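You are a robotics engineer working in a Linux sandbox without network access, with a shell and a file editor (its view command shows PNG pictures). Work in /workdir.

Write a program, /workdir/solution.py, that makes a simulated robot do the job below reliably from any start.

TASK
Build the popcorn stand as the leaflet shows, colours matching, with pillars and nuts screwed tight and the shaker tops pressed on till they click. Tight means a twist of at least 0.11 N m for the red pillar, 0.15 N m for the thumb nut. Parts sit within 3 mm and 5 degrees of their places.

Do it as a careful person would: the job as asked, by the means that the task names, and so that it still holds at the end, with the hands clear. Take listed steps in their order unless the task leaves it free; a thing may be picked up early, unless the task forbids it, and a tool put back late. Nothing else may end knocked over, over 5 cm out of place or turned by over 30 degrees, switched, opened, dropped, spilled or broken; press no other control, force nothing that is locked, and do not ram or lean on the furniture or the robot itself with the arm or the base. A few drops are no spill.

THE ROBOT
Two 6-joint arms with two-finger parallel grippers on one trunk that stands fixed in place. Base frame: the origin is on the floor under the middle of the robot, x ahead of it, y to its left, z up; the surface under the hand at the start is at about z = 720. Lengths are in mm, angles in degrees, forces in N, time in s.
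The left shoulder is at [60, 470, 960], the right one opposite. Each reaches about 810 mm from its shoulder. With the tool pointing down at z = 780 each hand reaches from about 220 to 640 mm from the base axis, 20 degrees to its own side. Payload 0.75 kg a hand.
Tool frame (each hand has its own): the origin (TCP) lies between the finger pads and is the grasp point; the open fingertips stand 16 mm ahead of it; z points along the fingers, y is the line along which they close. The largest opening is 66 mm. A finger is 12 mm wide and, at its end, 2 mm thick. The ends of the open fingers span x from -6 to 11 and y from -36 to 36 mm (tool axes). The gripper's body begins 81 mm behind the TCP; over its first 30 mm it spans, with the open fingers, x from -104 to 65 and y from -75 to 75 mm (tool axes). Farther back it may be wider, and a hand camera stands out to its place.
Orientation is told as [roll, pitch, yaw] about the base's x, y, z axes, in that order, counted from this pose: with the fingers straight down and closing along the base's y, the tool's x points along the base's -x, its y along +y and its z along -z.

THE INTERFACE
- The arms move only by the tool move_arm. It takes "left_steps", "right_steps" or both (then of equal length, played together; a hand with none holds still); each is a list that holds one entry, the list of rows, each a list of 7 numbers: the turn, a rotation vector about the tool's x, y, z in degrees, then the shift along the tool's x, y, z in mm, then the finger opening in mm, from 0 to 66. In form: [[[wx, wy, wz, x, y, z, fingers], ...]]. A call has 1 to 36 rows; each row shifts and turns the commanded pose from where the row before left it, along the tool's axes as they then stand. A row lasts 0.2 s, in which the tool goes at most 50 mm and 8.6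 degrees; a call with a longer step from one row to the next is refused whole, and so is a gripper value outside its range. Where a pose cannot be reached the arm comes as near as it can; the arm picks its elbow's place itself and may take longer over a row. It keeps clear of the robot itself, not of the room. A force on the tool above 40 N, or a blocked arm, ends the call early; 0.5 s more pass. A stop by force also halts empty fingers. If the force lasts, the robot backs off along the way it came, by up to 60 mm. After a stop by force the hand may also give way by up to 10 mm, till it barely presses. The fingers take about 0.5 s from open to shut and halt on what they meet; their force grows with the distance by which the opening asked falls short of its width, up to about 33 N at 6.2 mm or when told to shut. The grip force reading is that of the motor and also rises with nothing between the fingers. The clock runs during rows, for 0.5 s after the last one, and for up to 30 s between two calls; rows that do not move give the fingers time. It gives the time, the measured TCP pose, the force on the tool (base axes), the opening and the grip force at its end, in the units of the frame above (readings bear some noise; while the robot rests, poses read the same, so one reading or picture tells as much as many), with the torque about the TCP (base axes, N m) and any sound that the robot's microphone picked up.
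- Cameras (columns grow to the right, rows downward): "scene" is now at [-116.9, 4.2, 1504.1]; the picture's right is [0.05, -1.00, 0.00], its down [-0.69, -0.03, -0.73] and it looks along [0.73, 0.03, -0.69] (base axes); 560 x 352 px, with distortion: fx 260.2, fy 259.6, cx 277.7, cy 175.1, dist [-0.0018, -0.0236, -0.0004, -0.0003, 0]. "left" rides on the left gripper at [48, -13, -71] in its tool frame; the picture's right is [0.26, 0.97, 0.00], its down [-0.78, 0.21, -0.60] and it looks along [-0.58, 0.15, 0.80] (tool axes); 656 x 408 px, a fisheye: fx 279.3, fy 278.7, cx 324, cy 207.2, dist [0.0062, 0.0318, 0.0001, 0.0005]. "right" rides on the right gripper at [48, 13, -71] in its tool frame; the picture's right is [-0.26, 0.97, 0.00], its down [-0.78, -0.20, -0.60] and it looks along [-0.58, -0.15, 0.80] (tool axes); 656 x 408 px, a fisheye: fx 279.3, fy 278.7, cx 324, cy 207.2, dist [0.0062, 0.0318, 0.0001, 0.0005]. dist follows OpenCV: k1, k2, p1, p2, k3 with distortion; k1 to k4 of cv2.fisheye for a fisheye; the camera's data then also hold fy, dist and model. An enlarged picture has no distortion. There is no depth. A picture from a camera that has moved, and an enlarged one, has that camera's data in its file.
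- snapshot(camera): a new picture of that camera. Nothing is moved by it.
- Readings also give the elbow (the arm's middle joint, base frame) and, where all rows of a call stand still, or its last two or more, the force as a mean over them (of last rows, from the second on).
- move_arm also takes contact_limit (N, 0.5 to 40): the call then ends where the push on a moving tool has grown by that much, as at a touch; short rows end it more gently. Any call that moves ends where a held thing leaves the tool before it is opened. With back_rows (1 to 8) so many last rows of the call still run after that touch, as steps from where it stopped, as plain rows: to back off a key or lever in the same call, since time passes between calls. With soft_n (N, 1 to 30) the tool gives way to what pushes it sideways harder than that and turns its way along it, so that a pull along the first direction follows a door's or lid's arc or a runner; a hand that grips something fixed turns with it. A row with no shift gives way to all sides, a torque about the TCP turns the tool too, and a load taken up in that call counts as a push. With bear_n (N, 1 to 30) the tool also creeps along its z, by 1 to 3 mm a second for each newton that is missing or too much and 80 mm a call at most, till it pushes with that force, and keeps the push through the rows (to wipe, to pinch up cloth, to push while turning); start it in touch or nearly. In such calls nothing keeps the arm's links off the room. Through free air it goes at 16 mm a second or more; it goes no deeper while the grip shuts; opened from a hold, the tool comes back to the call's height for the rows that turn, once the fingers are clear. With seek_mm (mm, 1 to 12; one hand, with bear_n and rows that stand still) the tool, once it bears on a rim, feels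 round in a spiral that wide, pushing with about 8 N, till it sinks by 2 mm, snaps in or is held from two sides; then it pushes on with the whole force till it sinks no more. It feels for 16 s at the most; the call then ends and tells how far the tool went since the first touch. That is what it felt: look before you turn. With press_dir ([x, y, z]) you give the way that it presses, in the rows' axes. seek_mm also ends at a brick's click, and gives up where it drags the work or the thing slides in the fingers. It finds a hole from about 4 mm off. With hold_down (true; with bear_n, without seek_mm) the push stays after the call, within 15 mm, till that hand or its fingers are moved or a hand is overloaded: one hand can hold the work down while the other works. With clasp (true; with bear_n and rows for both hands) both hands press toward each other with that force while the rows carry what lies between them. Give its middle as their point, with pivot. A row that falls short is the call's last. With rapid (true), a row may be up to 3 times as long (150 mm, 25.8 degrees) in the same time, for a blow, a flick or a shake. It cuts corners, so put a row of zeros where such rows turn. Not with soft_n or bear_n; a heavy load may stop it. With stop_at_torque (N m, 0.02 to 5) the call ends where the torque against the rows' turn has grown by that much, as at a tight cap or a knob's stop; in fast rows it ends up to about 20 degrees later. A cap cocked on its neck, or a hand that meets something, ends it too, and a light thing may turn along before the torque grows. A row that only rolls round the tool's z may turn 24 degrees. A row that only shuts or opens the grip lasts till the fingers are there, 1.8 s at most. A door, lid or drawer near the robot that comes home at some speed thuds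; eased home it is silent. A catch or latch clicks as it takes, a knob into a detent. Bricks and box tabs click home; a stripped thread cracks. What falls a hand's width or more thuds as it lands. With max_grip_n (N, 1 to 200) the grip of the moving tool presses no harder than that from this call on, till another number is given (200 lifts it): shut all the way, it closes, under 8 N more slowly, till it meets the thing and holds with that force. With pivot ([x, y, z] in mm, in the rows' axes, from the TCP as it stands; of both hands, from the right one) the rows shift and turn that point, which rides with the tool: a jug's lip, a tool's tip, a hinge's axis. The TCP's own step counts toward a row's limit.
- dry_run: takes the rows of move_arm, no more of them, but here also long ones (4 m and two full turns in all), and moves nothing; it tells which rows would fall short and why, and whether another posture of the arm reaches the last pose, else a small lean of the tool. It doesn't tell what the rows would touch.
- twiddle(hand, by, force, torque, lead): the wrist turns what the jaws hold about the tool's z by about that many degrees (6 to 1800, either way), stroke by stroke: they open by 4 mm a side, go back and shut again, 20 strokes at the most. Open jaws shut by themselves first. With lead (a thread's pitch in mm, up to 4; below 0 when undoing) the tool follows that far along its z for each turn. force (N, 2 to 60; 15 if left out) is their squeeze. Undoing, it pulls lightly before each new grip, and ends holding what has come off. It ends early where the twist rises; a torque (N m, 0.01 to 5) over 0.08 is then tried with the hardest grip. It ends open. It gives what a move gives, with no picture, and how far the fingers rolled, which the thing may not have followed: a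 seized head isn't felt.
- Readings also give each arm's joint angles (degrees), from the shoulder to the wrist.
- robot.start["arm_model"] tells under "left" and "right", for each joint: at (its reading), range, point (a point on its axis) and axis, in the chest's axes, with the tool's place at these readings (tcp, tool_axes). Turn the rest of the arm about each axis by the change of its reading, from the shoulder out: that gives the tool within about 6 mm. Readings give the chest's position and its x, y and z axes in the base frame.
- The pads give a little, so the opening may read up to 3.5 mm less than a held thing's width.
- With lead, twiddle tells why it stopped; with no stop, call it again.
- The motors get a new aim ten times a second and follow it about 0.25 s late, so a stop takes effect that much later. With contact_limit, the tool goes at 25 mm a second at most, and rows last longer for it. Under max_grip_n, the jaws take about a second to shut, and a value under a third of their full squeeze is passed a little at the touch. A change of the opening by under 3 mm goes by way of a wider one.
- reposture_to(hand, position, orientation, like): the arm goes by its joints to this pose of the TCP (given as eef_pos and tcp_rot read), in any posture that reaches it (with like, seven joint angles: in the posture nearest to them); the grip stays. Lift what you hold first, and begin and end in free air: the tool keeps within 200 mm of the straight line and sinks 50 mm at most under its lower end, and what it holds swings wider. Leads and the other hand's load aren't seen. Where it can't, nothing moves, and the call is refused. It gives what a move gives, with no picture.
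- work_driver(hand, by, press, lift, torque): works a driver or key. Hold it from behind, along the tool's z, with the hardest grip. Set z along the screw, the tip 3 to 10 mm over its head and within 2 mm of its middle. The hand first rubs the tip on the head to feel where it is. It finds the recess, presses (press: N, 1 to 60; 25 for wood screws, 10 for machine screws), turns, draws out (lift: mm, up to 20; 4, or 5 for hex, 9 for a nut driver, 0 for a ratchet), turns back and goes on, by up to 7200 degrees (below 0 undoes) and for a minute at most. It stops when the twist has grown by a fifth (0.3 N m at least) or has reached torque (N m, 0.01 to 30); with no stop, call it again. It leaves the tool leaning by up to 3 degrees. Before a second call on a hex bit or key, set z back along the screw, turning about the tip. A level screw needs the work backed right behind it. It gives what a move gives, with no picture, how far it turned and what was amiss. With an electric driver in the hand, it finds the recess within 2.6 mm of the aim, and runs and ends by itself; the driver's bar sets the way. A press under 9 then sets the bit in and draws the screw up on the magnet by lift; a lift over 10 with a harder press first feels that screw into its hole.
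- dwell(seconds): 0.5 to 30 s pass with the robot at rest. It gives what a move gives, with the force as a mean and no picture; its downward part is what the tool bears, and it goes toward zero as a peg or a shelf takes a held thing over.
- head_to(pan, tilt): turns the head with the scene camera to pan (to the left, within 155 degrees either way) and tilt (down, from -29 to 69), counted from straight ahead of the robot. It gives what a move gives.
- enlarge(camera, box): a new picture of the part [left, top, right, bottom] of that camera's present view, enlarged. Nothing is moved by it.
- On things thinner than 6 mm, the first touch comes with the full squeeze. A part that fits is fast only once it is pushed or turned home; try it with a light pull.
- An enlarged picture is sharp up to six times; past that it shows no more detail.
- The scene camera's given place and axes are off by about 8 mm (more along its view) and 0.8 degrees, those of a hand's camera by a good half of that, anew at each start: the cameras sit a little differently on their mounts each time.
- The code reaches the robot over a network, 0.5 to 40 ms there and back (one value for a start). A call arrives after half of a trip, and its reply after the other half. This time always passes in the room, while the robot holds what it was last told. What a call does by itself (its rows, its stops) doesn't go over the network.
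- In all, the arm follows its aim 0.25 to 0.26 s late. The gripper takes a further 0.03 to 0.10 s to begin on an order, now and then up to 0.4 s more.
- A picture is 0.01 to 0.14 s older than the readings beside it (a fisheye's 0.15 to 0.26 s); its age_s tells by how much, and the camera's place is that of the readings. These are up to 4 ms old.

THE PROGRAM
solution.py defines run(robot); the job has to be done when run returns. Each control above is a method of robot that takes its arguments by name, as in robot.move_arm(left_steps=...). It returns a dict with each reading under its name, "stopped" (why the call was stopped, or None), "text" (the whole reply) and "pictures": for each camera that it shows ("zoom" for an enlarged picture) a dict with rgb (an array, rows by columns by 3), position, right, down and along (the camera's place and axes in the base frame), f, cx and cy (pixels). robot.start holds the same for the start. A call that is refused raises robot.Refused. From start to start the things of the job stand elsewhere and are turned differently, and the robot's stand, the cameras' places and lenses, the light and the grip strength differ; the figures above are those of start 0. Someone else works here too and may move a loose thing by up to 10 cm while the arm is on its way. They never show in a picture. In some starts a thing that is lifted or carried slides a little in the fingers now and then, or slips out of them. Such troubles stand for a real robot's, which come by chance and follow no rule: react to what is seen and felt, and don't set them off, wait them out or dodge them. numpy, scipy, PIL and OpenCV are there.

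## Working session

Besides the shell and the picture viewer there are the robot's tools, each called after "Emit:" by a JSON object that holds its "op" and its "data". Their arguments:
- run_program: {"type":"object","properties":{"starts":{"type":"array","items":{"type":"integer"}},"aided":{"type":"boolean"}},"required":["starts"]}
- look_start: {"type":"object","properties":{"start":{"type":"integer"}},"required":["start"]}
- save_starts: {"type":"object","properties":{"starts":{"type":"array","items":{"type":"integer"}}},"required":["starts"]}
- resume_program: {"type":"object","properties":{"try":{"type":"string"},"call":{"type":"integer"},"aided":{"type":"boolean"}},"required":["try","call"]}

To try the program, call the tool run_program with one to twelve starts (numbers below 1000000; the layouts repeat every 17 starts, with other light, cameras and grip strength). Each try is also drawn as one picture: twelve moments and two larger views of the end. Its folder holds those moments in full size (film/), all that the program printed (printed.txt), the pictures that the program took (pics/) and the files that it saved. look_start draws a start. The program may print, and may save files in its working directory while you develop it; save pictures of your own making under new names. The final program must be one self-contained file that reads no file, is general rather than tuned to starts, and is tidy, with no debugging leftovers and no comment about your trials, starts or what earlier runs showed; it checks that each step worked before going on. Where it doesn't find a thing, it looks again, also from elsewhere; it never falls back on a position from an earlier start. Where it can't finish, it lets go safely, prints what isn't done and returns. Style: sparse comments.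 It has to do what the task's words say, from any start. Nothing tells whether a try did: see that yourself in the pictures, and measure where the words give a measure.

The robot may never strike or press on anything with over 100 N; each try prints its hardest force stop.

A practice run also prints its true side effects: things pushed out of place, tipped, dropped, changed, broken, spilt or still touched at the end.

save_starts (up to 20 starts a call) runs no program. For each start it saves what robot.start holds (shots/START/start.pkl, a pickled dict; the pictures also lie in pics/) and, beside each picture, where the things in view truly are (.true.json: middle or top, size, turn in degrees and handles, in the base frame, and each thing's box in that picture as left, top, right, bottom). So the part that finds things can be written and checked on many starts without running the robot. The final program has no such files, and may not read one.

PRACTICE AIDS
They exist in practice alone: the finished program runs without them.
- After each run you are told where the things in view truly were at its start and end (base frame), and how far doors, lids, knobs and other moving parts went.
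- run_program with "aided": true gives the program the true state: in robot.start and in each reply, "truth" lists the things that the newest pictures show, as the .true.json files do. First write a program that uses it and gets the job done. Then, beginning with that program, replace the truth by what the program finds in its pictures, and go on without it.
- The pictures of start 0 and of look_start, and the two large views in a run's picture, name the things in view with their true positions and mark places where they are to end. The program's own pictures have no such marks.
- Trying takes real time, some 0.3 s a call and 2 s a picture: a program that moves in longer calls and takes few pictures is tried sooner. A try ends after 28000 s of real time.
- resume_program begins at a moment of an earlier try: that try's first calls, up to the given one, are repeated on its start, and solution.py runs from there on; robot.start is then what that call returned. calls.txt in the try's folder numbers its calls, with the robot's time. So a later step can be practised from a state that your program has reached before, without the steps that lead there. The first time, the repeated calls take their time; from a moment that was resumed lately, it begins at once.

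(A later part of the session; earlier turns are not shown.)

```bash
cd /workdir; cat src/a_arm.py
```

```text
"""Builds the popcorn stand with two arms.

Lengths are in mm and angles in degrees, in the robot's base frame.
"""
from collections import namedtuple
from contextlib import suppress
from functools import cached_property
from itertools import combinations, product

import cv2
import numpy as np
from scipy.spatial.transform import Rotation

X, Y, Z = np.eye(3)
DOWN = np.diag([-1.0, 1.0, -1.0])


class Setback(Exception):
    """A step did not work this time."""


# ---------------------------------------------------------------- geometry

def vec(*values):
    return np.array(values, float)


def norm(v):
    return np.linalg.norm(v, axis=-1)


def unit(v):
    return v / (norm(v)[..., None] + 1e-12)


def rot(v):
    return Rotation.from_rotvec(v, degrees=True).as_matrix()


def rotvec(R):
    return Rotation.from_matrix(R).as_rotvec(degrees=True)


def about(i, j, angle):
    a = np.radians(angle)
    R = np.zeros(np.shape(a) + (3, 3))
    R[..., 3 - i - j, 3 - i - j] = 1
    R[..., i, i] = R[..., j, j] = np.cos(a)
    R[..., j, i] = np.sin(a)
    R[..., i, j] = -R[..., j, i]
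    return R


def rx(angle):
    return about(1, 2, angle)


def ry(angle):
    return about(2, 0, angle)


def rz(angle):
    return about(0, 1, angle)


def heading(v):
    return np.degrees(np.arctan2(v[..., 1], v[..., 0]))


def between(a, b):
    return np.degrees(np.arccos(np.clip((unit(a) * unit(b)).sum(-1), -1, 1)))


def wrap(angle):
    return (angle + 180) % 360 - 180


def swing(a, b):
    """The shortest rotation that takes direction a to direction b."""
    return rot(unit(np.cross(a, b) + [1e-9, 0, 0]) * between(a, b)[..., None])


# -------------------------------------------------------------------- arms

ELBOW, FOREARM, HAND = vec(59.55, 0, 300), 300.0, 199.7
UPPER_ARM, ELBOW_BEND = norm(ELBOW), between(ELBOW, Z)
LOWEST = vec(-120, -60, 21, -150, 4, -172)
HIGHEST = vec(120, 69.8, 160, 150, 123, 172)
FRICTION = vec(0.15, 0.76, 0.4, 0.13, 0.14, 0.1)
CAMERA = vec(48.05, -12.73, -70.95)
OPEN = 66.0


def chain(q):
    """Elbow, wrist, tool point and tool axes as seen from the shoulder."""
    R = rz(q[..., 0]) @ ry(q[..., 1])
    elbow = R @ ELBOW
    R = R @ ry(q[..., 2])
    wrist = elbow + R[..., 2] * FOREARM
    R = R @ rz(q[..., 3]) @ ry(q[..., 4]) @ rz(q[..., 5])
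    return elbow, wrist, wrist + R[..., 2] * HAND, R


class Arm:
    """One arm, steered in true joint angles with sag and friction fed forward."""

    def __init__(self, robot, side):
        self.robot, self.side = robot, side
        self.sign = 1 if side == 'left' else -1
        self.shoulder = vec(60, 470 * self.sign, 960)
        self.raw = np.zeros(6)
        self.correct(np.zeros(18))
        self.bias = np.zeros(6)
        self.opening = OPEN
        self.heard = ''
        self.held = self.grasp = None
        self.slipped, self.adrift = False, True
        self.read(robot.start)
        self.aim = self.raw - self.sag(self.raw)
        picture = robot.start['pictures'][side]
        self.mount = chain(self.raw)[3].T @ camera_axes(picture)

    def correct(self, errors):
        """Sets the joint offsets and the shift and turn of the camera and of the shoulder."""
        self.errors = errors
        self.origin, self.stance = self.shoulder + errors[12:15], rot(errors[15:])
        self.update()

    def forward(self, q):
        _, _, p, R = chain(q)
        return self.origin + p @ self.stance.T, self.stance @ R

    def inverse(self, p, R, least_bend=0.0):
        R = self.stance.T @ R
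        w = (p - self.origin) @ self.stance - HAND * R[..., 2]
        c = (norm(w) ** 2 - UPPER_ARM ** 2 - FOREARM ** 2) / (2 * UPPER_ARM * FOREARM)
        bend = np.maximum(np.arccos(np.clip(c, -1, 1)), np.radians(least_bend))
        lift = np.arctan2(FOREARM * np.sin(bend), UPPER_ARM + FOREARM * np.cos(bend))
        q1, q2 = heading(w), between(w, Z) - np.degrees(lift) - ELBOW_BEND
        q3 = np.degrees(bend) + ELBOW_BEND
        M = np.swapaxes(rz(q1) @ ry(q2 + q3), -1, -2) @ R
        q6 = heading(M[..., 2, :] * [-1, 1, 1])
        return np.stack([q1, q2, q3, heading(M[..., 2]), between(M[..., 2], Z), q6], -1)

    def reaches(self, q, margin=0.0):
        q, margin = q - self.errors[:6], margin * vec(1, 0.3, 1, 1, 1, 1)
        return ((q > LOWEST + margin) & (q < HIGHEST - margin)).all(-1)

    def jacobian(self, q, tip=np.zeros(3)):
        p, R = self.forward(q + np.vstack([np.zeros(6), np.eye(6) * 0.01]))
        p = p + R @ tip
        return np.hstack([p[1:] - p[0], rotvec(R[1:] @ R[0].T)]).T / 0.01

    @staticmethod
    def sag(q):
        a, b, c = np.sin(np.radians([q[1] + ELBOW_BEND, q[1] + q[2], q[1] + q[2] + q[4]]))
        return vec(0, 0.82 * a + 0.6 * b + 0.21 * c, 0.4 * b + 0.09 * c, 0, 0.1 * b + 0.3 * c, 0)

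    def camera(self, raw, errors):
        _, _, p, R = chain(raw + errors[:6])
        eye = p + R @ (CAMERA * [1, self.sign, 1] + errors[6:9])
        stance = rot(errors[15:])
        return (self.shoulder + errors[12:15] + stance @ eye,
                stance @ R @ rot(errors[9:12]) @ self.mount)

    def read(self, reply):
        """Takes in a reply; the rounded joint readings are refined by the pose."""
        def get(name):
            return np.array(reply[f'{self.side}_{name}'], float)
        q = get('joint angles')[[0, 1, 3, 4, 5, 6]]
        q[[0, 3, 5]] *= -self.sign
        _, _, p, R = chain(q)
        told = Rotation.from_euler('xyz', get('tcp_rot'), degrees=True).as_matrix() @ DOWN
        weight = vec(0.4, 0.4, 0.4, 1, 1, 1)
        J = self.jacobian(q) * weight[:, None]
        miss = np.r_[get('eef_pos') - self.shoulder - p, rotvec(told @ R.T)] * weight
        self.raw = q + np.linalg.solve(J.T @ J + np.eye(6), J.T @ miss)
        self.force, self.torque = get('wrist_force'), get('wrist_torque')
        self.width = float(get('gripper_width'))
        self.stopped = reply.get('stopped')
        self.heard += str(reply.get('heard') or '')
        self.reply = reply  #dbg
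        self.update()

    def update(self):
        self.q = self.raw + self.errors[:6]
        self.p, self.R = self.forward(self.q)

    def anchor(self):
        """Sets the commanded pose anew, so that it is known exactly."""
        aim = self.raw - self.sag(self.raw)
        _, _, p, R = chain(aim)
        like = np.insert(self.raw * [-self.sign, 1, 1, -self.sign, 1, -self.sign], 2, 0)
        turn = Rotation.from_matrix(R @ DOWN).as_euler('xyz', degrees=True)
        with suppress(self.robot.Refused):
            self.read(self.robot.reposture_to(hand=self.side, position=(p + self.shoulder).tolist(),
                                              orientation=turn.tolist(), like=like.tolist()))
            self.aim, self.bias, self.adrift = aim, np.zeros(6), False

    def send(self, aims, **options):
        """Plays commanded joint angles as rows; False if the robot stopped."""
        rows = []
        for aim in aims:
            (p0, R0), (p1, R1) = self.forward(self.aim), self.forward(aim)
            turn = rotvec(R0.T @ R1)
            limit = 23.5 if norm(turn[:2]) < 1e-4 and norm((R0.T @ (p1 - p0))[:2]) < 1e-3 else 8.5
            n = int(max(norm(turn) / limit, norm(p1 - p0) / 49)) + 1
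            for i in range(n):
                shift = (R0 @ rot(turn * i / n)).T @ (p1 - p0) / n
                rows.append(np.r_[turn / n, shift, self.opening].round(4).tolist())
            self.aim = np.array(aim)
        for i in range(0, len(rows), 36):
            reply = self.robot.move_arm(**{self.side + '_steps': [rows[i:i + 36]]}, **options)
            self.read(reply)
            self.stopped = self.stopped or next((k for k in reply if 'out of reach' in k), None)
            log_move(self, len(rows))
            if self.stopped:
                self.slipped = 'left the tool' in self.stopped
                self.aim, self.adrift = self.raw.copy(), True
                return False
        return True

    def lag(self):
        """How far each joint's command runs ahead of the joint."""
        return self.aim + self.sag(self.raw) - self.bias - self.raw

    def follow(self, path, free=True, **options):
        """Moves through true joint angles; free moves also train the bias."""
        lead, last, aims = np.clip(self.lag(), -FRICTION, FRICTION), self.q, []
        start = self.q
        for q in path:
            lead = np.clip(lead + (q - last) * 16, -FRICTION, FRICTION)
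            aims.append(q - self.errors[:6] - self.sag(q) + self.bias + lead)
            last = q
        done = self.send(aims, **options)
        if done and free:
            driven = (abs(lead) >= FRICTION) & (abs(last - start) > 0.03)
            self.bias = np.clip(self.bias + 0.35 * driven * (last - self.q), -0.8, 0.8)
        return done

    def line(self, p, R, step=10.0, start=None):
        """Joint angles along a straight line of the tool."""
        q = self.q if start is None else start
        p0, R0 = self.forward(q)
        turn = rotvec(R @ R0.T)
        n = int(max(norm(p - p0) / step, norm(turn) / 7)) + 1
        t = np.arange(1, n + 1)[:, None] / n
        return self.inverse(p0 + (p - p0) * t, rot(turn * t) @ R0)

    def rise(self, q, height):
        """Joint angles that lead straight up to a height, as nearly as the arm can."""
        p, R = self.forward(q)
        if height < p[2] + 2:
            return q[None]
        path = self.inverse(np.linspace(p, vec(*p[:2], height), int((height - p[2]) / 30) + 2)[1:], R, 12)
        return np.vstack([q, np.clip(path, LOWEST + self.errors[:6], HIGHEST + self.errors[:6])])

    def arc(self, a, b, bow=0.0):
        """Joint angles along a line of the joints, bowed sideways by the first joint."""
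        def at(t):
            return a + np.outer(t, b - a) + np.outer(4 * t * (1 - t), [bow, 0, 0, 0, 0, 0])
        q = at(np.linspace(0, 1, 13))
        p, R = self.forward(q)
        turns = norm(rotvec(R[1:] @ np.swapaxes(R[:-1], 1, 2)))
        n = int(12 * max(norm(np.diff(p, axis=0)).max() / 42, turns.max() / 7.6,
                         abs(np.diff(q[:, :3], axis=0)).max() / 7)) + 1
        return at(np.arange(1, n + 1) / n)

    def slide(self, p, R=None, step=10.0, **options):
        path = self.line(p, self.R if R is None else R, step)
        if not self.reaches(path, -2.5).all():
            raise Setback('a place is out of reach')
        return self.follow(path, **options)

    def settle(self, p, R, within=0.6, tip=np.zeros(3), height=1.5, turn=1.0, tries=6):
        """Corrects in free air until the tool's point `tip` stands where it should."""
        weight = 1 / vec(within, within, height, 1, 1, turn)
        for _ in range(tries):
            miss = np.r_[p + R @ tip - self.p - self.R @ tip, rotvec(R @ self.R.T)] * weight
            if max(norm(miss[:2]), abs(miss[2]), norm(miss[3:5]), abs(miss[5])) < 1:
                return
            J = self.jacobian(self.q, tip) * weight[:, None]
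            options = []
            for used in range(8):
                joints = [j for j in range(6) if j > 2 or used >> j & 1]
                change = np.zeros(6)
                A = J[:, joints]
                change[joints] = np.linalg.solve(A.T @ A + 0.05 * np.eye(len(joints)), A.T @ miss)
                options.append((norm(J @ change - miss) ** 2 + 0.2 * len(joints), change))
            change = min(options, key=lambda option: option[0])[1]
            if not self.follow([self.q + 0.9 * change * (abs(change) > 0.04)]):
                return

    def lower(self, p, R, step=2.5, push=6.0):
        """Sinks to p in short steps until something bears; gives the height left."""
        z = self.p[2]
        while self.p[2] > p[2] + 1 and z > self.p[2] - push:
            z = min(z, self.p[2]) - min(step, max(self.p[2] - p[2], 1.5))
            q = self.inverse(vec(*p[:2], z), R)
            q[3:] = self.inverse(vec(*p[:2], max(z, self.p[2] - step)), R)[3:]
            if not self.follow([q], free=False):
                break
        return self.p[2] - p[2]

    def clicked(self):
        return 'snap' in self.heard or 'click' in self.heard

    def press(self, push):
        """Bears down ever harder, without drifting aside, until something clicks."""
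        p, R, aside = self.p, self.R, np.zeros(3)
        for depth in np.arange(4, push + 1, 2):
            aside = np.clip(aside + 0.8 * (p - self.p) * [1, 1, 0], -8, 8)
            q = self.inverse(vec(*p[:2], self.p[2] - depth) + aside, R)
            q[3:] = self.inverse(vec(*p[:2], self.p[2]), R)[3:]
            if self.clicked() or not self.follow([q], free=False):
                break

    def roll(self, angle, sink=0.0, step=23.0, **options):
        """Turns about the tool's axis."""
        n = int(abs(angle) / step) + 1
        p, R = self.forward(self.aim)
        t = np.arange(1, n + 1) / n
        return self.send(self.inverse(p + np.outer(t * sink, R[:, 2]), R @ rz(t * angle)), **options)

    def twist(self):
        """The torque against a tightening turn of the tool."""
        return -self.torque @ self.R[:, 2]

    def ease(self):
        """Stops pressing on whatever the tool touches, without turning back."""
        self.send([np.r_[(self.raw - self.sag(self.raw) + self.bias)[:5], self.aim[5]]])

    def fingers(self, opening, **options):
        self.opening = float(np.clip(opening, 0, OPEN))
        self.send([self.aim] * 2, **options)


def camera_axes(picture):
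    u, _, v = np.linalg.svd(np.c_[picture['right'], picture['down'], picture['along']])
    return u @ v
```

```bash
cd /workdir; cat src/b_shapes.py
```

```text
# ------------------------------------------------------------------ shapes

def circle(x, y, r, n=32):
    a = np.arange(n) * 2 * np.pi / n
    return np.c_[x + r * np.cos(a), y + r * np.sin(a)]


def oblong(x0, y0, x1, y1, r=0.0):
    corners = [(x1 - r, y1 - r), (x0 + r, y1 - r), (x0 + r, y0 + r), (x1 - r, y0 + r)]
    return np.vstack([np.roll(circle(*corner, r, 16), -4 * i, 0)[:5 if r else 1]
                      for i, corner in enumerate(corners)])


def mirrored(half):
    return np.vstack([half, np.array(half, float)[::-1] * [-1, 1]])


def raised(points, z):
    return np.c_[points, np.full(len(points), float(z))]


def grid(*axes):
    return np.stack(np.meshgrid(*axes, indexing='ij'), -1).reshape(-1, len(axes)).astype(float)


def trace(loops, step):
    """Points and directions along closed polygons."""
    points, ways = [], []
    for loop in loops:
        for a, b in zip(loop, np.roll(loop, -1, 0)):
            n = int(norm(b - a) / step) + 1
            points += [a + (b - a) * (i + 0.5) / n for i in range(n)]
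            ways += [unit(b - a)] * n
    return np.array(points), np.array(ways)


def both(a, b):
    """The signed distance to the common part of two shapes at right angles."""
    return np.minimum(np.maximum(a, b), 0) + np.hypot(np.maximum(a, 0), np.maximum(b, 0))


class Figure:
    """The signed distance to a plane figure whose first loop is the outer one."""

    def __init__(self, loops, grain):
        self.low, self.high, self.grain = loops[0].min(0) - 30, loops[0].max(0) + 30, grain
        inside = np.zeros(np.int32((self.high - self.low) / grain + 2)[::-1], np.uint8)
        cv2.fillPoly(inside, [np.int32((loop - self.low) / grain + 0.5) for loop in loops], 1)
        self.field = grain * (cv2.distanceTransform(1 - inside, cv2.DIST_L2, 0)
                              - cv2.distanceTransform(inside, cv2.DIST_L2, 0) + inside)

    def distance(self, u, v):
        a, b = np.clip(u, self.low[0], self.high[0]), np.clip(v, self.low[1], self.high[1])
        column = np.int32((a - self.low[0]) / self.grain + 0.5)
        row = np.int32((b - self.low[1]) / self.grain + 0.5)
        return self.field[row, column] + np.hypot(u - a, v - b)


class Block:
    """A box, given by two opposite corners, that only has to be kept clear of."""

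    def __init__(self, *corners):
        low, high = vec(*corners).reshape(2, 3)
        self.middle, self.half = (low + high) / 2, (high - low) / 2
        self.size = norm(self.half)

    def distance(self, P):
        x, y, z = np.moveaxis(abs(P - self.middle) - self.half, -1, 0)
        return both(both(x, y), z)


class Plate:
    """A flat part between two heights, with holes and printed marks."""

    def __init__(self, rim, bottom, top, holes=(), marks=(), floor=None, step=4.0):
        self.bottom, self.top, self.floor = bottom, top, floor
        self.whole, self.holed = Figure([rim], 0.5), Figure([rim, *holes], 0.5)
        self.points, self.ways = trace([rim, *holes, *marks], step)
        self.cloud = np.vstack([raised(trace([rim], 14)[0], z) for z in (bottom, top)])
        self.middle = (self.cloud.min(0) + self.cloud.max(0)) / 2
        self.size = norm(self.cloud - self.middle).max()

    def distance(self, P):
        x, y, z = np.moveaxis(P, -1, 0)
        d = both(self.holed.distance(x, y), np.maximum(z - self.top, self.bottom - z))
        if self.floor is None:
            return d
        return np.minimum(d, both(self.whole.distance(x, y),
                                  np.maximum(z - self.floor, self.bottom - z)))

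    def outline(self, eye):
        return raised(self.points, self.top if eye[2] > 0 else self.bottom), raised(self.ways, 0)


class Round:
    """A body of revolution.

    The profile lists (radius, height); rings are its visible circles as (radius,
    height, rounding); sides are the profile's segments that show as straight
    edges; paint is where it bears its colour.
    """

    def __init__(self, profile, rings, sides, paint):
        self.profile, self.rings, self.sides = np.array(profile, float), rings, sides
        self.section = Figure([mirrored(profile)], 0.25)
        self.radius, self.top = self.profile.max(0)
        self.cloud = np.vstack([raised(circle(0, 0, r, 12), z) for r, z in profile])
        self.paint = np.vstack([raised(circle(0, 0, r, 19), z) for r, z in paint])
        self.middle = Z * self.top / 2
        self.size = norm(self.cloud - self.middle).max()

    def distance(self, P):
        return self.section.distance(np.hypot(P[..., 0], P[..., 1]), P[..., 2])

    def outline(self, eye):
        points, ways = [], []
        for r, z, rounding in self.rings:
            out = raised(circle(0, 0, 1, int(min(max(12 + 2 * r, 450 * r / norm(eye)), 64))), 0)
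            core = out * (r - rounding) + Z * (z - rounding)
            sight = eye - core
            slope = np.arctan2(-(sight * out).sum(1), sight[:, 2])[:, None]
            keep = (slope[:, 0] > 0) & (slope[:, 0] < np.pi / 2) | (rounding < 2)
            slope = np.where(slope > 0, np.minimum(slope, np.pi / 2), np.minimum(-slope, 0.8))
            points.append((core + rounding * (out * np.cos(slope) + Z * np.sin(slope)))[keep])
            ways.append(np.cross(Z, out)[keep])
        for i in self.sides:
            (r0, z0), (r1, z1) = self.profile[i:i + 2]
            c = (r0 + (r1 - r0) * (eye[2] - z0) / (z1 - z0)) / (norm(eye[:2]) + 1e-9)
            for sign in (-1, 1) if abs(c) < 1 else ():
                out = rz(heading(eye) + sign * np.degrees(np.arccos(c)))[:, 0]
                a, b = out * r0 + Z * z0, out * r1 + Z * z1
                n = int(norm(np.cross(b - a, unit(eye - a))) * 6 / self.radius) + 1
                points.append(a + np.outer(np.arange(n) + 0.5, b - a) / n)
                ways.append(np.tile(unit(b - a), (n, 1)))
        points, ways = np.vstack(points), np.vstack(ways)
        seen = self.shows(points, eye)
        return points[seen], ways[seen]

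    def shows(self, points, eye):
        steps = np.arange(1.5, 2 * self.size, 1.5)[:, None, None]
        return self.distance(points + steps * unit(eye - points)).min(0) > -0.3


TABLE = 720.0
AREA = np.array([[250.0, -650.0], [830.0, 560.0]])
PAD_X = 2.3
POCKETS = {'blue': -66.0, 'yellow': 0.0, 'red': 66.0}
STUDS = {'left': -119.0, 'right': 119.0}
POCKET_Y, STUD_Y, SLOT_Y = -53.0, 20.0, 42.0

BASE = Plate(oblong(-135, -82.5, 135, 82.5, 12), 0, 20, floor=12,
             holes=[circle(x, POCKET_Y, 20) for x in POCKETS.values()])
RACK = Plate(oblong(-133, -38, 133, 54, 12), 0, 8,
             holes=[*(circle(x, 0, 27.35) for x in POCKETS.values()),
                    *(circle(x, 0, 3.9, 12) for x in STUDS.values()),
                    oblong(-15.65, SLOT_Y - 2.5, 15.65, SLOT_Y + 2.5)])
SIGN = Plate(mirrored([(12.6, 0), (14.6, 2), (14.7, 18), (29.8, 18), (29.8, 50.6),
                       (65, 55), (65, 92)]), -2, 2, marks=[oblong(-62, 57.7, 62, 89.1)], step=3)
BOARD = Plate(oblong(-130, -140, 130, 140, 12), 0, 9)
LEAFLET = Plate(oblong(-210, 0, 210, 297), -30, 0)
PILLAR = Round([(12.5, 0), (12.5, 44.5), (3, 44.5), (3, 62.5)],
               rings=[(12.5, 0, 0), (12.5, 44.5, 0.5), (2.6, 62.5, 0)], sides=[0, 2],
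               paint=[(12.5, 8), (12.5, 22), (12.5, 36)])
NUT = Round([(12.5, 0), (12.5, 16), (11.3, 18.8), (8.5, 20)],
            rings=[(12.5, 0, 0), (12.5, 20, 4)], sides=[0],
            paint=[(12.5, 7), (12.5, 14)])
TUB = Round([(21, 0), (29, 85), (27, 85), (19, 3)],
            rings=[(21, 0, 0), (29, 85, 0)], sides=[0],
            paint=[(22.5, 15), (25, 42), (27.5, 70)])
SHAKER = Round([(19, 0), (19, 50), (16, 55), (16, 66)],
               rings=[(19, 0, 0), (19, 17, 0), (19, 41, 0), (16, 66, 0)], sides=[0, 2],
               paint=[(19, 20), (19, 38)])
TOP = Round([(19, 0), (19, 15), (18, 16)],
            rings=[(19, 0, 0), (19, 16, 1.2)], sides=[0],
            paint=[(19, 8), (14, 16), (5, 16)])

# The parts in the leaflet's order: place on the base, arm, and the part to aim by.
# A part meets its stud or hole `entry` above its place and sinks freely to `rest` above it.
Seat = namedtuple('Seat', 'place side guide entry rest')
SEATS = {
    **{f'{s} pillar': Seat(vec(x, STUD_Y, 20), s, 'base', 11, 4.2) for s, x in STUDS.items()},
    'rack': Seat(vec(0, STUD_Y, 64.5), 'left', 'base', 18, 0),
    **{f'{s} nut': Seat(vec(x, STUD_Y, 72.5), s, 'rack', 10, 6) for s, x in STUDS.items()},
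    'sign': Seat(vec(0, STUD_Y + SLOT_Y, 54.5), 'left', 'rack', 18, 0),
    **{f'{c} tub': Seat(vec(x, STUD_Y, 20), 'right', 'rack', 53, 0) for c, x in POCKETS.items()},
    **{f'{c} shaker': Seat(vec(x, POCKET_Y, 12), 'right', 'base', 8, 0) for c, x in POCKETS.items()},
    **{f'{c} top': Seat(vec(x, POCKET_Y, 68), 'right', 'base', 10, 0) for c, x in POCKETS.items()}}
TIGHT = {PILLAR: 0.11, NUT: 0.15}


class Thing:
    """A shape at a place."""

    def __init__(self, name, shape, p=np.zeros(3), R=np.eye(3), colour=None):
        self.name, self.shape, self.p, self.R, self.colour = name, shape, p, R, colour

    def at(self, p, R=None):
        return Thing(self.name, self.shape, p, self.R if R is None else R, self.colour)

    def place(self, local):
        return local @ self.R.T + self.p

    def moved(self, p, R):
        """The thing as seen from outside the frame (p, R) that it is given in."""
        return self.at(p + R @ self.p, R @ self.R)

    def within(self, p, R):
        return self.at((self.p - p) @ R, R.T @ self.R)

    def local(self, P):
        return (P - self.p) @ self.R

    @property
    def middle(self):
        return self.place(self.shape.middle)

    @property
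    def cloud(self):
        return self.place(self.shape.cloud)

    @property
    def tilt(self):
        return between(self.R[:, 2], Z)

    def distance(self, P):
        return self.shape.distance(self.local(P))

    def outline(self, eye, others=()):
        """The edges seen from `eye`, as points and directions."""
        points, ways = self.shape.outline(self.local(eye))
        points, ways = self.place(points), ways @ self.R.T
        for other in others:
            rays = unit(eye - points)
            along = ((other.middle - points) * rays).sum(1)
            near = norm(other.middle - points - along[:, None] * rays) < other.shape.size
            if near.any() and other.shape.size < 170:
                steps = np.arange(-other.shape.size, other.shape.size, 2.5)[:, None]
                steps = np.clip(along[near] + steps, 4, norm(eye - points[near]))
                near[near] = other.distance(points[near] + steps[..., None] * rays[near]).min(0) < 0.8
                points, ways = points[~near], ways[~near]
        return points, ways


def finger(heights, opening, side, across=(-1, 1)):
    """Points on a finger's two faces at these heights of the tool's frame."""
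    u, v, z = grid(across, (0, 1), heights).T
    x = np.interp(z, [-45, 16], [0, PAD_X]) + u * np.interp(z, [-75, -45, 16], [22, 29, 6])
    return np.c_[x, side * (opening / 2 + v * np.minimum(2 + 0.38 * (16 - z), 25)), z]
```

```bash
cd /workdir; cat src/c_vision.py
```

```text
# ------------------------------------------------------------------ vision

def sample(image, uv):
    flat = np.float32(uv).reshape(-1, 2)
    padded = np.resize(flat, (len(flat) // 512 + 1, 512, 2))
    values = cv2.remap(image, padded, None, cv2.INTER_LINEAR).reshape(-1, *image.shape[2:])
    return values[:len(flat)].reshape(*uv.shape[:-1], *image.shape[2:])


def blur(image, sigma):
    return cv2.GaussianBlur(image, (0, 0), sigma)


def ramp(value, low, high):
    return np.clip((value - low) / (high - low), 0, 1)


class View:
    """A picture with its camera; channels are log brightness and two colour ratios."""

    def __init__(self, picture, eye, R, hidden=None):
        self.eye, self.R, self.rgb = eye, R, picture['rgb']
        self.focus = vec(picture['f'], picture.get('fy', picture['f']))
        self.centre = vec(picture['cx'], picture['cy'])
        self.fisheye = picture['dist'] if picture.get('model') == 'fisheye' else None
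        r, g, b = cv2.split(np.log(blur(np.float32(self.rgb), 0.7) + 8))
        self.image = cv2.merge([(r + g + b) / 3, 2.5 * (r - g), 1.5 * (b - g)])
        self.mask = np.ones_like(r) if hidden is None else np.float32(~hidden)
        if self.fisheye is not None:
            v, u = np.indices(r.shape)
            self.mask *= np.hypot(u - self.centre[0], v - self.centre[1]) < 1.13 * self.focus[0]
        self.mask[[0, -1]] = self.mask[:, [0, -1]] = 0
        self.mask = cv2.erode(self.mask, np.ones((5, 5)))
        gx, gy = (cv2.Sobel(blur(self.image, 0.8), -1, *d) / 8 for d in ((1, 0), (0, 1)))
        flow = cv2.merge([(gx * gx - gy * gy).sum(2), 2 * (gx * gy).sum(2)])
        self.faint = 0.008 + 1.5 * np.sqrt(np.median(norm(flow)[self.mask > 0]))
        self.flow = np.float32(flow / (norm(flow)[..., None] + self.faint ** 2))

    def project(self, P, eye=None, R=None):
        d = (P - (self.eye if eye is None else eye)) @ (self.R if R is None else R)
        if self.fisheye is None:
            return d[..., :2] / np.maximum(d[..., 2:], 1) * self.focus + self.centre
        r = np.hypot(d[..., :1], d[..., 1:2]) + 1e-9
        a = np.arctan2(r, d[..., 2:])
        bent = a * np.polyval([*self.fisheye[::-1], 1], np.minimum(a * a, 2))
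        return d[..., :2] * (bent / r) * self.focus + self.centre

    def normals(self, points, ways):
        uv = self.project(points)
        along = unit(self.project(points + 0.1 * ways) - uv)
        return uv, along[..., ::-1] * [1, -1]

    def cover(self, points):
        """Leaves the convex hull of these points out of all fits."""
        hull = cv2.convexHull(np.int32(self.project(points)))
        cv2.fillConvexPoly(self.mask, hull, 0)
        cv2.polylines(self.mask, [hull], True, 0, 9)

    @cached_property
    def fields(self):
        return {sigma: blur(self.flow * self.mask[..., None], sigma) for sigma in (1.5, 3)}

    def scale(self, P):
        """Roughly the pixels per mm at P."""
        return self.focus[0] / (norm(P - self.eye) if self.fisheye is not None
                                else (P - self.eye) @ self.R[:, 2])

    def agreement(self, sigma, points, ways, moved):
        """How well edges run along an outline, for each moved copy of its points."""
        n = self.normals(points, ways)[1]
        doubled = np.float32(np.c_[n[:, 0] ** 2 - n[:, 1] ** 2, 2 * n[:, 0] * n[:, 1]])
        return sample(self.fields[sigma], self.project(moved)).reshape(len(moved), -1) @ doubled.ravel()

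    def match(self, points, ways, reach):
        """Finds an edge across each outline point: points, pixels, normals, weights."""
        shown = sample(self.mask, self.project(points)) > 0.99
        points = points[shown]
        uv, n = self.normals(points, ways[shown])
        steps = np.arange(-reach - 1, reach + 1.01, 0.5)
        across = uv[:, None] + n[:, None] * steps[:, None]
        along = n[:, None, ::-1] * [1.5, -1.5]
        strip = sum(sample(self.image, across + k * along) for k in (-1, 0, 1)) / 3
        G = norm(strip[:, 2:] - strip[:, :-2])
        a, b, c, steps = G[:, :-2], G[:, 1:-1], G[:, 2:], steps[2:-2]
        doubled = np.c_[n[:, 0] ** 2 - n[:, 1] ** 2, 2 * n[:, 0] * n[:, 1]]
        aligned = (unit(sample(self.flow, across[:, 2:-2])) * doubled[:, None]).sum(2)
        strength = b * b / (b * b + self.faint ** 2) * ramp(aligned, 0.2, 0.8)
        strength *= (b >= a) & (b > c) & (sample(self.mask, across[:, 2:-2]) > 0.99)
        liked = strength * b ** 0.3 * np.exp(-0.5 * (steps / reach) ** 2)
        best = np.arange(len(points)), liked.argmax(1)
        bend = np.minimum(a[best] - 2 * b[best] + c[best], -1e-9)
        offset = steps[best[1]] + 0.25 * np.clip((a[best] - c[best]) / bend, -1, 1)
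        return points, uv + n * offset[:, None], n, strength[best]

    @cached_property
    def colours(self):
        """How much each pixel looks red, yellow, blue or like varnished wood."""
        red, blue = self.image[..., 1] / 2.5, self.image[..., 2] / 1.5
        red = red - np.clip(np.median(red[self.mask > 0]) - 0.08, -0.1, 0.1)
        blue = blue - np.clip(np.median(blue[self.mask > 0]) + 0.18, -0.12, 0.12)
        maps = {'red': ramp(red, 0.25, 0.5) * ramp(red + 1.5 * blue, 0, 0.2),
                'yellow': ramp(-blue - 0.5 * red, 0.4, 0.6) * ramp(-blue - 2 * red, -0.05, 0.15),
                'blue': ramp(blue - red, 0.3, 0.5) * ramp(blue, 0.08, 0.2),
                'wood': ramp(red, 0.14, 0.28) * ramp(-blue - red, -0.2, -0.05)}
        maps['wood'] *= 1 - maps['yellow']
        return {name: np.float32(image * self.mask) for name, image in maps.items()}


def overhead(views):
    """Blends pictures taken from one place into a view straight down, a pixel a mm."""
    (x0, y0), (x1, y1) = AREA[0] - [50, 100], AREA[1] + [130, 50]
    eye, height = views[0].eye, TABLE + 15
    P = grid(np.arange(x1, x0, -1), np.arange(y1, y0, -1), [height]).reshape(int(x1 - x0), -1, 3)
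    rgb, total = np.zeros(P.shape), np.zeros(P.shape[:2])
    for view in views:
        uv = view.project(P)
        weight = np.maximum(np.minimum(uv, vec(*view.mask.shape[::-1]) - 1 - uv), 0).prod(2)
        rgb[weight > 0] += sample(view.rgb, uv[weight > 0]) * weight[weight > 0, None]
        total += weight
    picture = {'rgb': np.uint8(rgb / (total[..., None] + 1e-9) + 0.5),
               'f': eye[2] - height, 'cx': y1 - eye[1], 'cy': x1 - eye[0]}
    return View(picture, eye, np.c_[-Y, -X, -Z], hidden=total == 0)


def adjust(misses, weights, x, spread, scale):
    """Robust least squares for parameters that are 0 within `spread` beforehand."""
    for _ in range(2):
        r = misses(x)
        J = np.array([misses(x + step) - r for step in 1e-3 * np.eye(len(x))]).T / 1e-3
        change = np.zeros(len(x))
        for _ in range(5):
            w = weights / (1 + ((r + J @ change) / scale) ** 2)
            change = -np.linalg.solve(J.T @ (w[:, None] * J) + np.diag(spread ** -2.0),
                                      J.T @ (w * r) + x / spread ** 2)
        x = x + change
    return x


def off_edge(view, found, P=None, eye=None, R=None):
    points, pixels, normals, _ = found
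    return ((view.project(points if P is None else P, eye, R) - pixels) * normals).sum(1)


def likeness(thing, views, others=()):
    """The share of a thing's visible outline that lies on edges in the pictures."""
    good = count = 0
    for view in views:
        found = view.match(*thing.outline(view.eye, others), 2)
        slack = max(0.8, 0.5 * view.scale(thing.middle))
        good += (found[3] * ramp(-abs(off_edge(view, found)) / slack, -1.5, -0.75)).sum()
        count += len(found[0])
    return good / max(count, 25)


def fit(thing, views, spread, others=(), frame=np.eye(3), pivot=None, tries=400):
    """Fits a thing's outline to pictures.

    `spread` tells how far it may shift along and turn about the axes of `frame`.
    Gives the fitted thing and its likeness.
    """
    spread = np.maximum(vec(*spread), 1e-3)
    pivot = thing.middle if pivot is None else pivot

    def turned(x):
        return rot(x[..., 3:] @ frame.T)

    def moved(P, x):
        shift = pivot + x[..., :3] @ frame.T
        return (P - pivot) @ np.swapaxes(turned(x), -1, -2) + shift[..., None, :]

    def posed(x):
        return thing.at(moved(thing.p[None], x)[0], turned(x) @ thing.R)

    x = np.zeros(6)
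    outlines = [thing.outline(view.eye, others) for view in views]
    if tries:
        outlines = [(P[::len(P) // 100 + 1], T[::len(P) // 100 + 1]) for P, T in outlines]
        random, scatter = np.random.default_rng(0), np.diag(spread ** 2)
        for sigma, rounds in ((3, (4, 2, 1)), (1.5, (1, 1, 1, 1))):
            for more in rounds:
                xs = x + random.standard_normal((more * tries, 6)) @ np.linalg.cholesky(scatter).T
                score = sum(view.agreement(sigma, P, T, moved(P, xs))
                            for view, (P, T) in zip(views, outlines))
                best = xs[np.argsort(0.05 * norm(xs / spread) ** 2 - score)[:20]]
                x, scatter = best[0], (best - best[0]).T @ (best - best[0]) / 20
    for reach in (4, 3, 2, 1.5):
        now = posed(x)
        found = [view.match(*now.outline(view.eye, others), reach) for view in views]
        before = [thing.place(now.local(f[0])) for f in found]

        def misses(x):
            return np.concatenate([off_edge(view, f, moved(P, x))
                                   for view, f, P in zip(views, found, before)])
        x = adjust(misses, np.concatenate([f[3] for f in found]), x, spread, reach / 4)
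    return posed(x), likeness(posed(x), views, others)


def clearest(views, thing, count, others=()):
    """The pictures that show a thing largest and most nearly whole."""
    def worth(view):
        return sample(view.mask, view.project(thing.cloud)).mean() ** 2 * view.scale(thing.middle)
    views = [view for view in sorted(views, key=worth)[::-1][:count + 2] if worth(view) > 0.2]
    if others:
        views.sort(key=lambda view: -worth(view) * shown(thing, view, others))
    return views[:count]


def shown(thing, view, others):
    points = thing.outline(view.eye, others)[0]
    return sample(view.mask, view.project(points)).sum() / len(thing.outline(view.eye)[0])


def scan(views, poses, places, sigma, keep, tints=None):
    """The likeliest few of all the poses, each with its middle tried over all places."""
    hits, tiles = [], np.floor(places[:, :2] / (35 * sigma)) @ [1000, 1]
    for tile in np.unique(tiles):
        here = places[tiles == tile]
        shifts = (here - here.mean(0))[:, None]
        moved = [pose.at(pose.p + here.mean(0) - pose.middle * [1, 1, 0]) for pose in poses]
        used = clearest(views, moved[0], 3)
        for pose in moved:
            score = np.zeros(len(here))
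            for view in used:
                P, T = pose.outline(view.eye)
                P, T = P[::len(P) // 100 + 1], T[::len(P) // 100 + 1]
                score += view.agreement(sigma, P, T, P + shifts) / len(P) / len(used)
                if tints:
                    score += 0.3 * painted(pose, view, tints[view], shifts) / len(used)
            hits.append((score.max(), pose.at(pose.p + shifts[score.argmax(), 0])))
    best = []
    for _, pose in sorted(hits, key=lambda hit: -hit[0]):
        if len(best) < keep and all(norm(pose.cloud - b.cloud).max() > 10 * sigma for b in best):
            best.append(pose)
    return best


def painted(thing, view, tint, shifts=0):
    """How much of a round thing's coloured surface shows that colour."""
    shape = thing.shape
    spots = thing.place(shape.paint[shape.shows(shape.paint, thing.local(view.eye))])
    share = sample(tint, view.project(spots + shifts)).sum(-1) / max(len(spots), 1)
    return np.minimum(share / (0.3 if shape is TUB else 0.5), 1)


def may_be(thing, view):
    """How well a thing's colour agrees with a picture; a tub's does not show in its mouth."""
    mouth = thing.shape is TUB and between(view.eye - thing.middle, thing.R[:, 2]) < 30
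    if mouth or isinstance(thing.shape, Plate):
        return 1
    return min(2 * painted(thing, view, view.colours[thing.colour]), 1)


def rested(thing, floor):
    return thing.at(thing.p + Z * (floor - thing.cloud[:, 2].min()))


def lying(shape, yaw):
    """The turn of a round thing on its side, with its top toward `yaw`."""
    (r0, z0), (r1, z1) = shape.profile[:2]
    return rz(yaw) @ ry(heading(vec(r1 - r0, z1 - z0)))


def find_plate(view, thing, yaws, low, high):
    places = grid(*map(np.arange, low, high, (5, 5)), [0])
    poses = [thing.at(thing.p, rz(yaw) @ thing.R) for yaw in yaws]
    fits = [fit(pose, [view], (4, 4, 0.5, 0, 0, 2), tries=100)[0]
            for pose in scan([view], poses, places, 3, 6)]
    fits = [fit(pose, [view], (4, 4, 4, 0.5, 0.5, 1), tries=0) for pose in fits]
    return max(fits, key=lambda f: f[1])


def find_flat(views, thing, known, area):
    """Looks for a flat part that is turned about as it was, or else lies any way round."""
    places = grid(*map(np.arange, *area, (4, 4)), [0])
    best = thing, 0
    kept = [thing.at(thing.p, rz(yaw) @ thing.R) for yaw in range(-40, 41, 4)]
    fallen = [rested(thing.at(thing.p, rz(yaw)), TABLE + 4) for yaw in range(0, 360, 5)]
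    for poses in (kept, fallen):
        for pose in scan(views[:1], poses, places, 3, 4) if best[1] < 0.5 else ():
            found = fit(pose, views, (4, 4, 4, 1, 1, 2), known, tries=100)
            if found[1] > best[1] and shown(found[0], views[0], known) > 0.5:
                best = found
    return best


def find_round(views, thing, known, area=AREA):
    """Looks for a round part, standing or lying, that is none of the known things."""
    places = grid(*map(np.arange, *area, (2, 2)), [0])
    places[:, 2] = floor_under(places, known)
    tints, lit = {}, False
    for view in views:
        tint = tints[view] = view.colours[thing.colour].copy()
        for other in known:
            if other.colour == thing.colour and (other.middle - view.eye) @ view.R[:, 2] > 0:
                cv2.fillConvexPoly(tint, cv2.convexHull(np.int32(view.project(other.cloud))), 0)
        middles = view.project(places + Z * min(thing.shape.top / 2, 30))
        lit |= sample(blur(tint, 10), middles) > 0.04
    places = places[lit]
    for other in known:
        places = places[other.distance(places + 12 * Z) > 2]
    best = thing, 0
    for turns, odds in (([np.eye(3)], 1), (lying(thing.shape, np.arange(0, 360, 12)), 0.8)):
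        poses = [rested(thing.at(thing.p, R), 0) for R in turns]
        for pose in scan(views, poses, places, 1.5, 4, tints):
            for floor in floors_near(pose, known):
                sight = pose.middle - views[0].eye
                guess = pose.at(pose.p + sight * (rested(pose, floor).p - pose.p)[2] / sight[2])
                found, score = fit(guess, views, leeway(pose, known, 3), known, tries=80)
                colour = max(painted(found, view, tints[view]) for view in views)
                share = max(shown(found, view, known) for view in views)
                sunk = (floor_under(found.cloud, known) - found.cloud[:, 2] > 4).mean()
                score *= odds * min(1.5 * colour, 1) * min(2 * share, 1) * (1 - sunk)
                free = all(min(other.distance(found.middle), norm(other.middle - found.middle) - 9) > 3
                           for other in known)
                if score > best[1] and free:
                    best = found, score
        if best[1] > 0.7:
            break
    return best


def floors_near(thing, known):
    ring = raised(circle(0, 0, thing.shape.radius + 3, 12), 0)
    return np.unique(floor_under(thing.middle + ring, known))


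def leeway(thing, known, shift):
    """How far a part at rest may be from where it is thought to be."""
    if isinstance(thing.shape, Plate):
        return shift, shift, 1.5, 1, 3 if thing.tilt > 45 else 1, 2
    lean = 1 if len(floors_near(thing, known)) == 1 else 14 if thing.shape.top < 30 else 4
    return shift, shift, 1.5, lean, lean, 5 if thing.tilt > 10 else 0


def floor_under(P, known):
    """The height of the table, or of the board or base, under these points."""
    floor = np.full(P.shape[:-1], TABLE)
    for other in known:
        if (shape := other.shape) in (BOARD, BASE):
            x, y, _ = np.moveaxis(other.local(P * [1, 1, 0] + TABLE * Z), -1, 0)
            for figure, height in ((shape.whole, shape.floor or 0), (shape.holed, shape.top)):
                floor = np.where(figure.distance(x, y) < 0, TABLE + height, floor)
    return floor


def hand_view(arm, picture):
    view = View(picture, *arm.camera(arm.raw, arm.errors))
    for side in (-1, 1):
        for z in range(16, -64, -10):
            view.cover(finger(vec(z + 1, z - 10), arm.width, side) @ arm.R.T + arm.p)
    return view


ARM_ERRORS = vec(1.5, 1.5, 1.5, 3, 3, 3, 4, 4, 5, 0.4, 0.4, 0.3, 5, 5, 5, 0.8, 0.8, 0.01)


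def calibrate(arms, shots, top, base):
    """Fits the errors of both arms and of the scene camera to their pictures of the base.

    Gives the base, the scene camera's error and the likeness in each hand picture.
    """
    spread = np.r_[ARM_ERRORS, ARM_ERRORS, 8, 8, 8, 0.8, 0.8, 0.8, 30, 30, 0.1, 0.01, 0.01, 3]
    views, told = [view for _, _, view in shots] + [top], (top.eye, top.R)
    level = base.at(vec(*base.p[:2], TABLE), rz(heading(base.R[:, 0])))

    def cameras(x):
        hands = [arm.camera(raw, x[18 * arms.index(arm):][:18]) for arm, raw, _ in shots]
        return hands + [(told[0] + x[36:39], rot(x[39:42]) @ told[1])]

    def placed(x):
        return level.at(level.p + x[42:45], rot(x[45:]) @ level.R)

    x = np.zeros(48)
    for doubt, scales in ((3.5, (40, 15, 6, 2, 1)), (1, (4, 2, 1)), (0, (0.5,)), (0, (0.4,))):
        seen = [fit(base, [view], doubt * vec(4, 4, 4, 1, 1, 1), pivot=view.eye, tries=200)
                if doubt else (base, likeness(base, [view])) for view in views[:-1]] + [(base, 1)]
        found = [view.match(*pose.outline(view.eye), 2) for view, (pose, _) in zip(views, seen)]
        points = [pose.local(f[0]) for f, (pose, _) in zip(found, seen)]
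        weights = np.concatenate([f[3] * score ** 4 for f, (_, score) in zip(found, seen)])

        def misses(x):
            now = placed(x)
            return np.concatenate([off_edge(view, f, now.place(P), *camera)
                                   for view, f, P, camera in zip(views, found, points, cameras(x))])
        for scale in scales:
            x = adjust(misses, weights / max(scale, 1) ** 2, x, spread, scale)
        for view, camera in zip(views, cameras(x)):
            view.eye, view.R = camera
        base = placed(x)
        log('   calib', vec(*[s for _, s in seen]))
    for arm, errors in zip(arms, x[:36].reshape(2, 18)):
        arm.correct(errors)
        log('   errors', errors)
    log('   scene', x[36:42])
    return base, x[36:42], vec(*[likeness(base, [view]) for view in views[:-1]])


def round_parts():
    parts = [Thing(f'{colour} {name}', shape, colour=colour) for name, shape in
             (('tub', TUB), ('shaker', SHAKER), ('top', TOP)) for colour in POCKETS]
    return parts + [Thing(f'{side} {name}', shape, colour=colour) for name, shape, colour in
                    (('pillar', PILLAR, 'red'), ('nut', NUT, 'wood')) for side in STUDS]


def find_fixtures(view):
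    """Finds the rack and the sign, the two boards and the leaflet."""
    def find(name, shape, height, lean, low, high):
        thing, score = find_plate(view, Thing(name, shape, Z * (TABLE + height), rx(lean)),
                                  range(-102, -77, 4), low, high)
        log('   found', name, thing.p.round(), round(heading(thing.R[:, 0]), 1), round(score, 2))
        return thing
    rack = find('rack', RACK, 25, 0, (420, 60), (700, 440))
    left = fit(Thing('left board', BOARD, vec(*rack.p[:2], TABLE), rz(heading(rack.R[:, 0]))),
               [view], (3, 3, 0, 0, 0, 1), [rack], tries=50)[0]
    sign = find('sign', SIGN, 9, 90, left.p[:2] + [70, -50], left.p[:2] + [150, 50])
    right = find('right board', BOARD, 0, 0, (450, -520), (660, -180))
    middle = (left.p[1] + right.p[1]) / 2
    leaflet = find('leaflet', LEAFLET, 0, 64, (720, middle - 20), (850, middle + 20))
    sign.colour, rack.colour = 'red', 'wood'
    holder = Thing('holder', Block(-30, -10, 0, 30, 10, 16), sign.p, rz(heading(sign.R[:, 0])))
    ribs = Thing('ribs', Block(-36, -50, 9, 36, 50, 20), left.p, left.R)
    prop = Thing('prop', Block(-210, 30, 0, 210, 200, 60), leaflet.p, rz(heading(leaflet.R[:, 0])))
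    wall = Thing('wall', Block(-500, -100, 0, 1500, 0, 2000), Y * (middle - 590))
    return [rack, sign, left, right, leaflet, holder, ribs, prop, wall,
            Thing('table', Block(100, -1000, 0, 1000, 1000, TABLE)),
            Thing('trunk', Block(-300, -600, 0, 175, 600, 830))]
```

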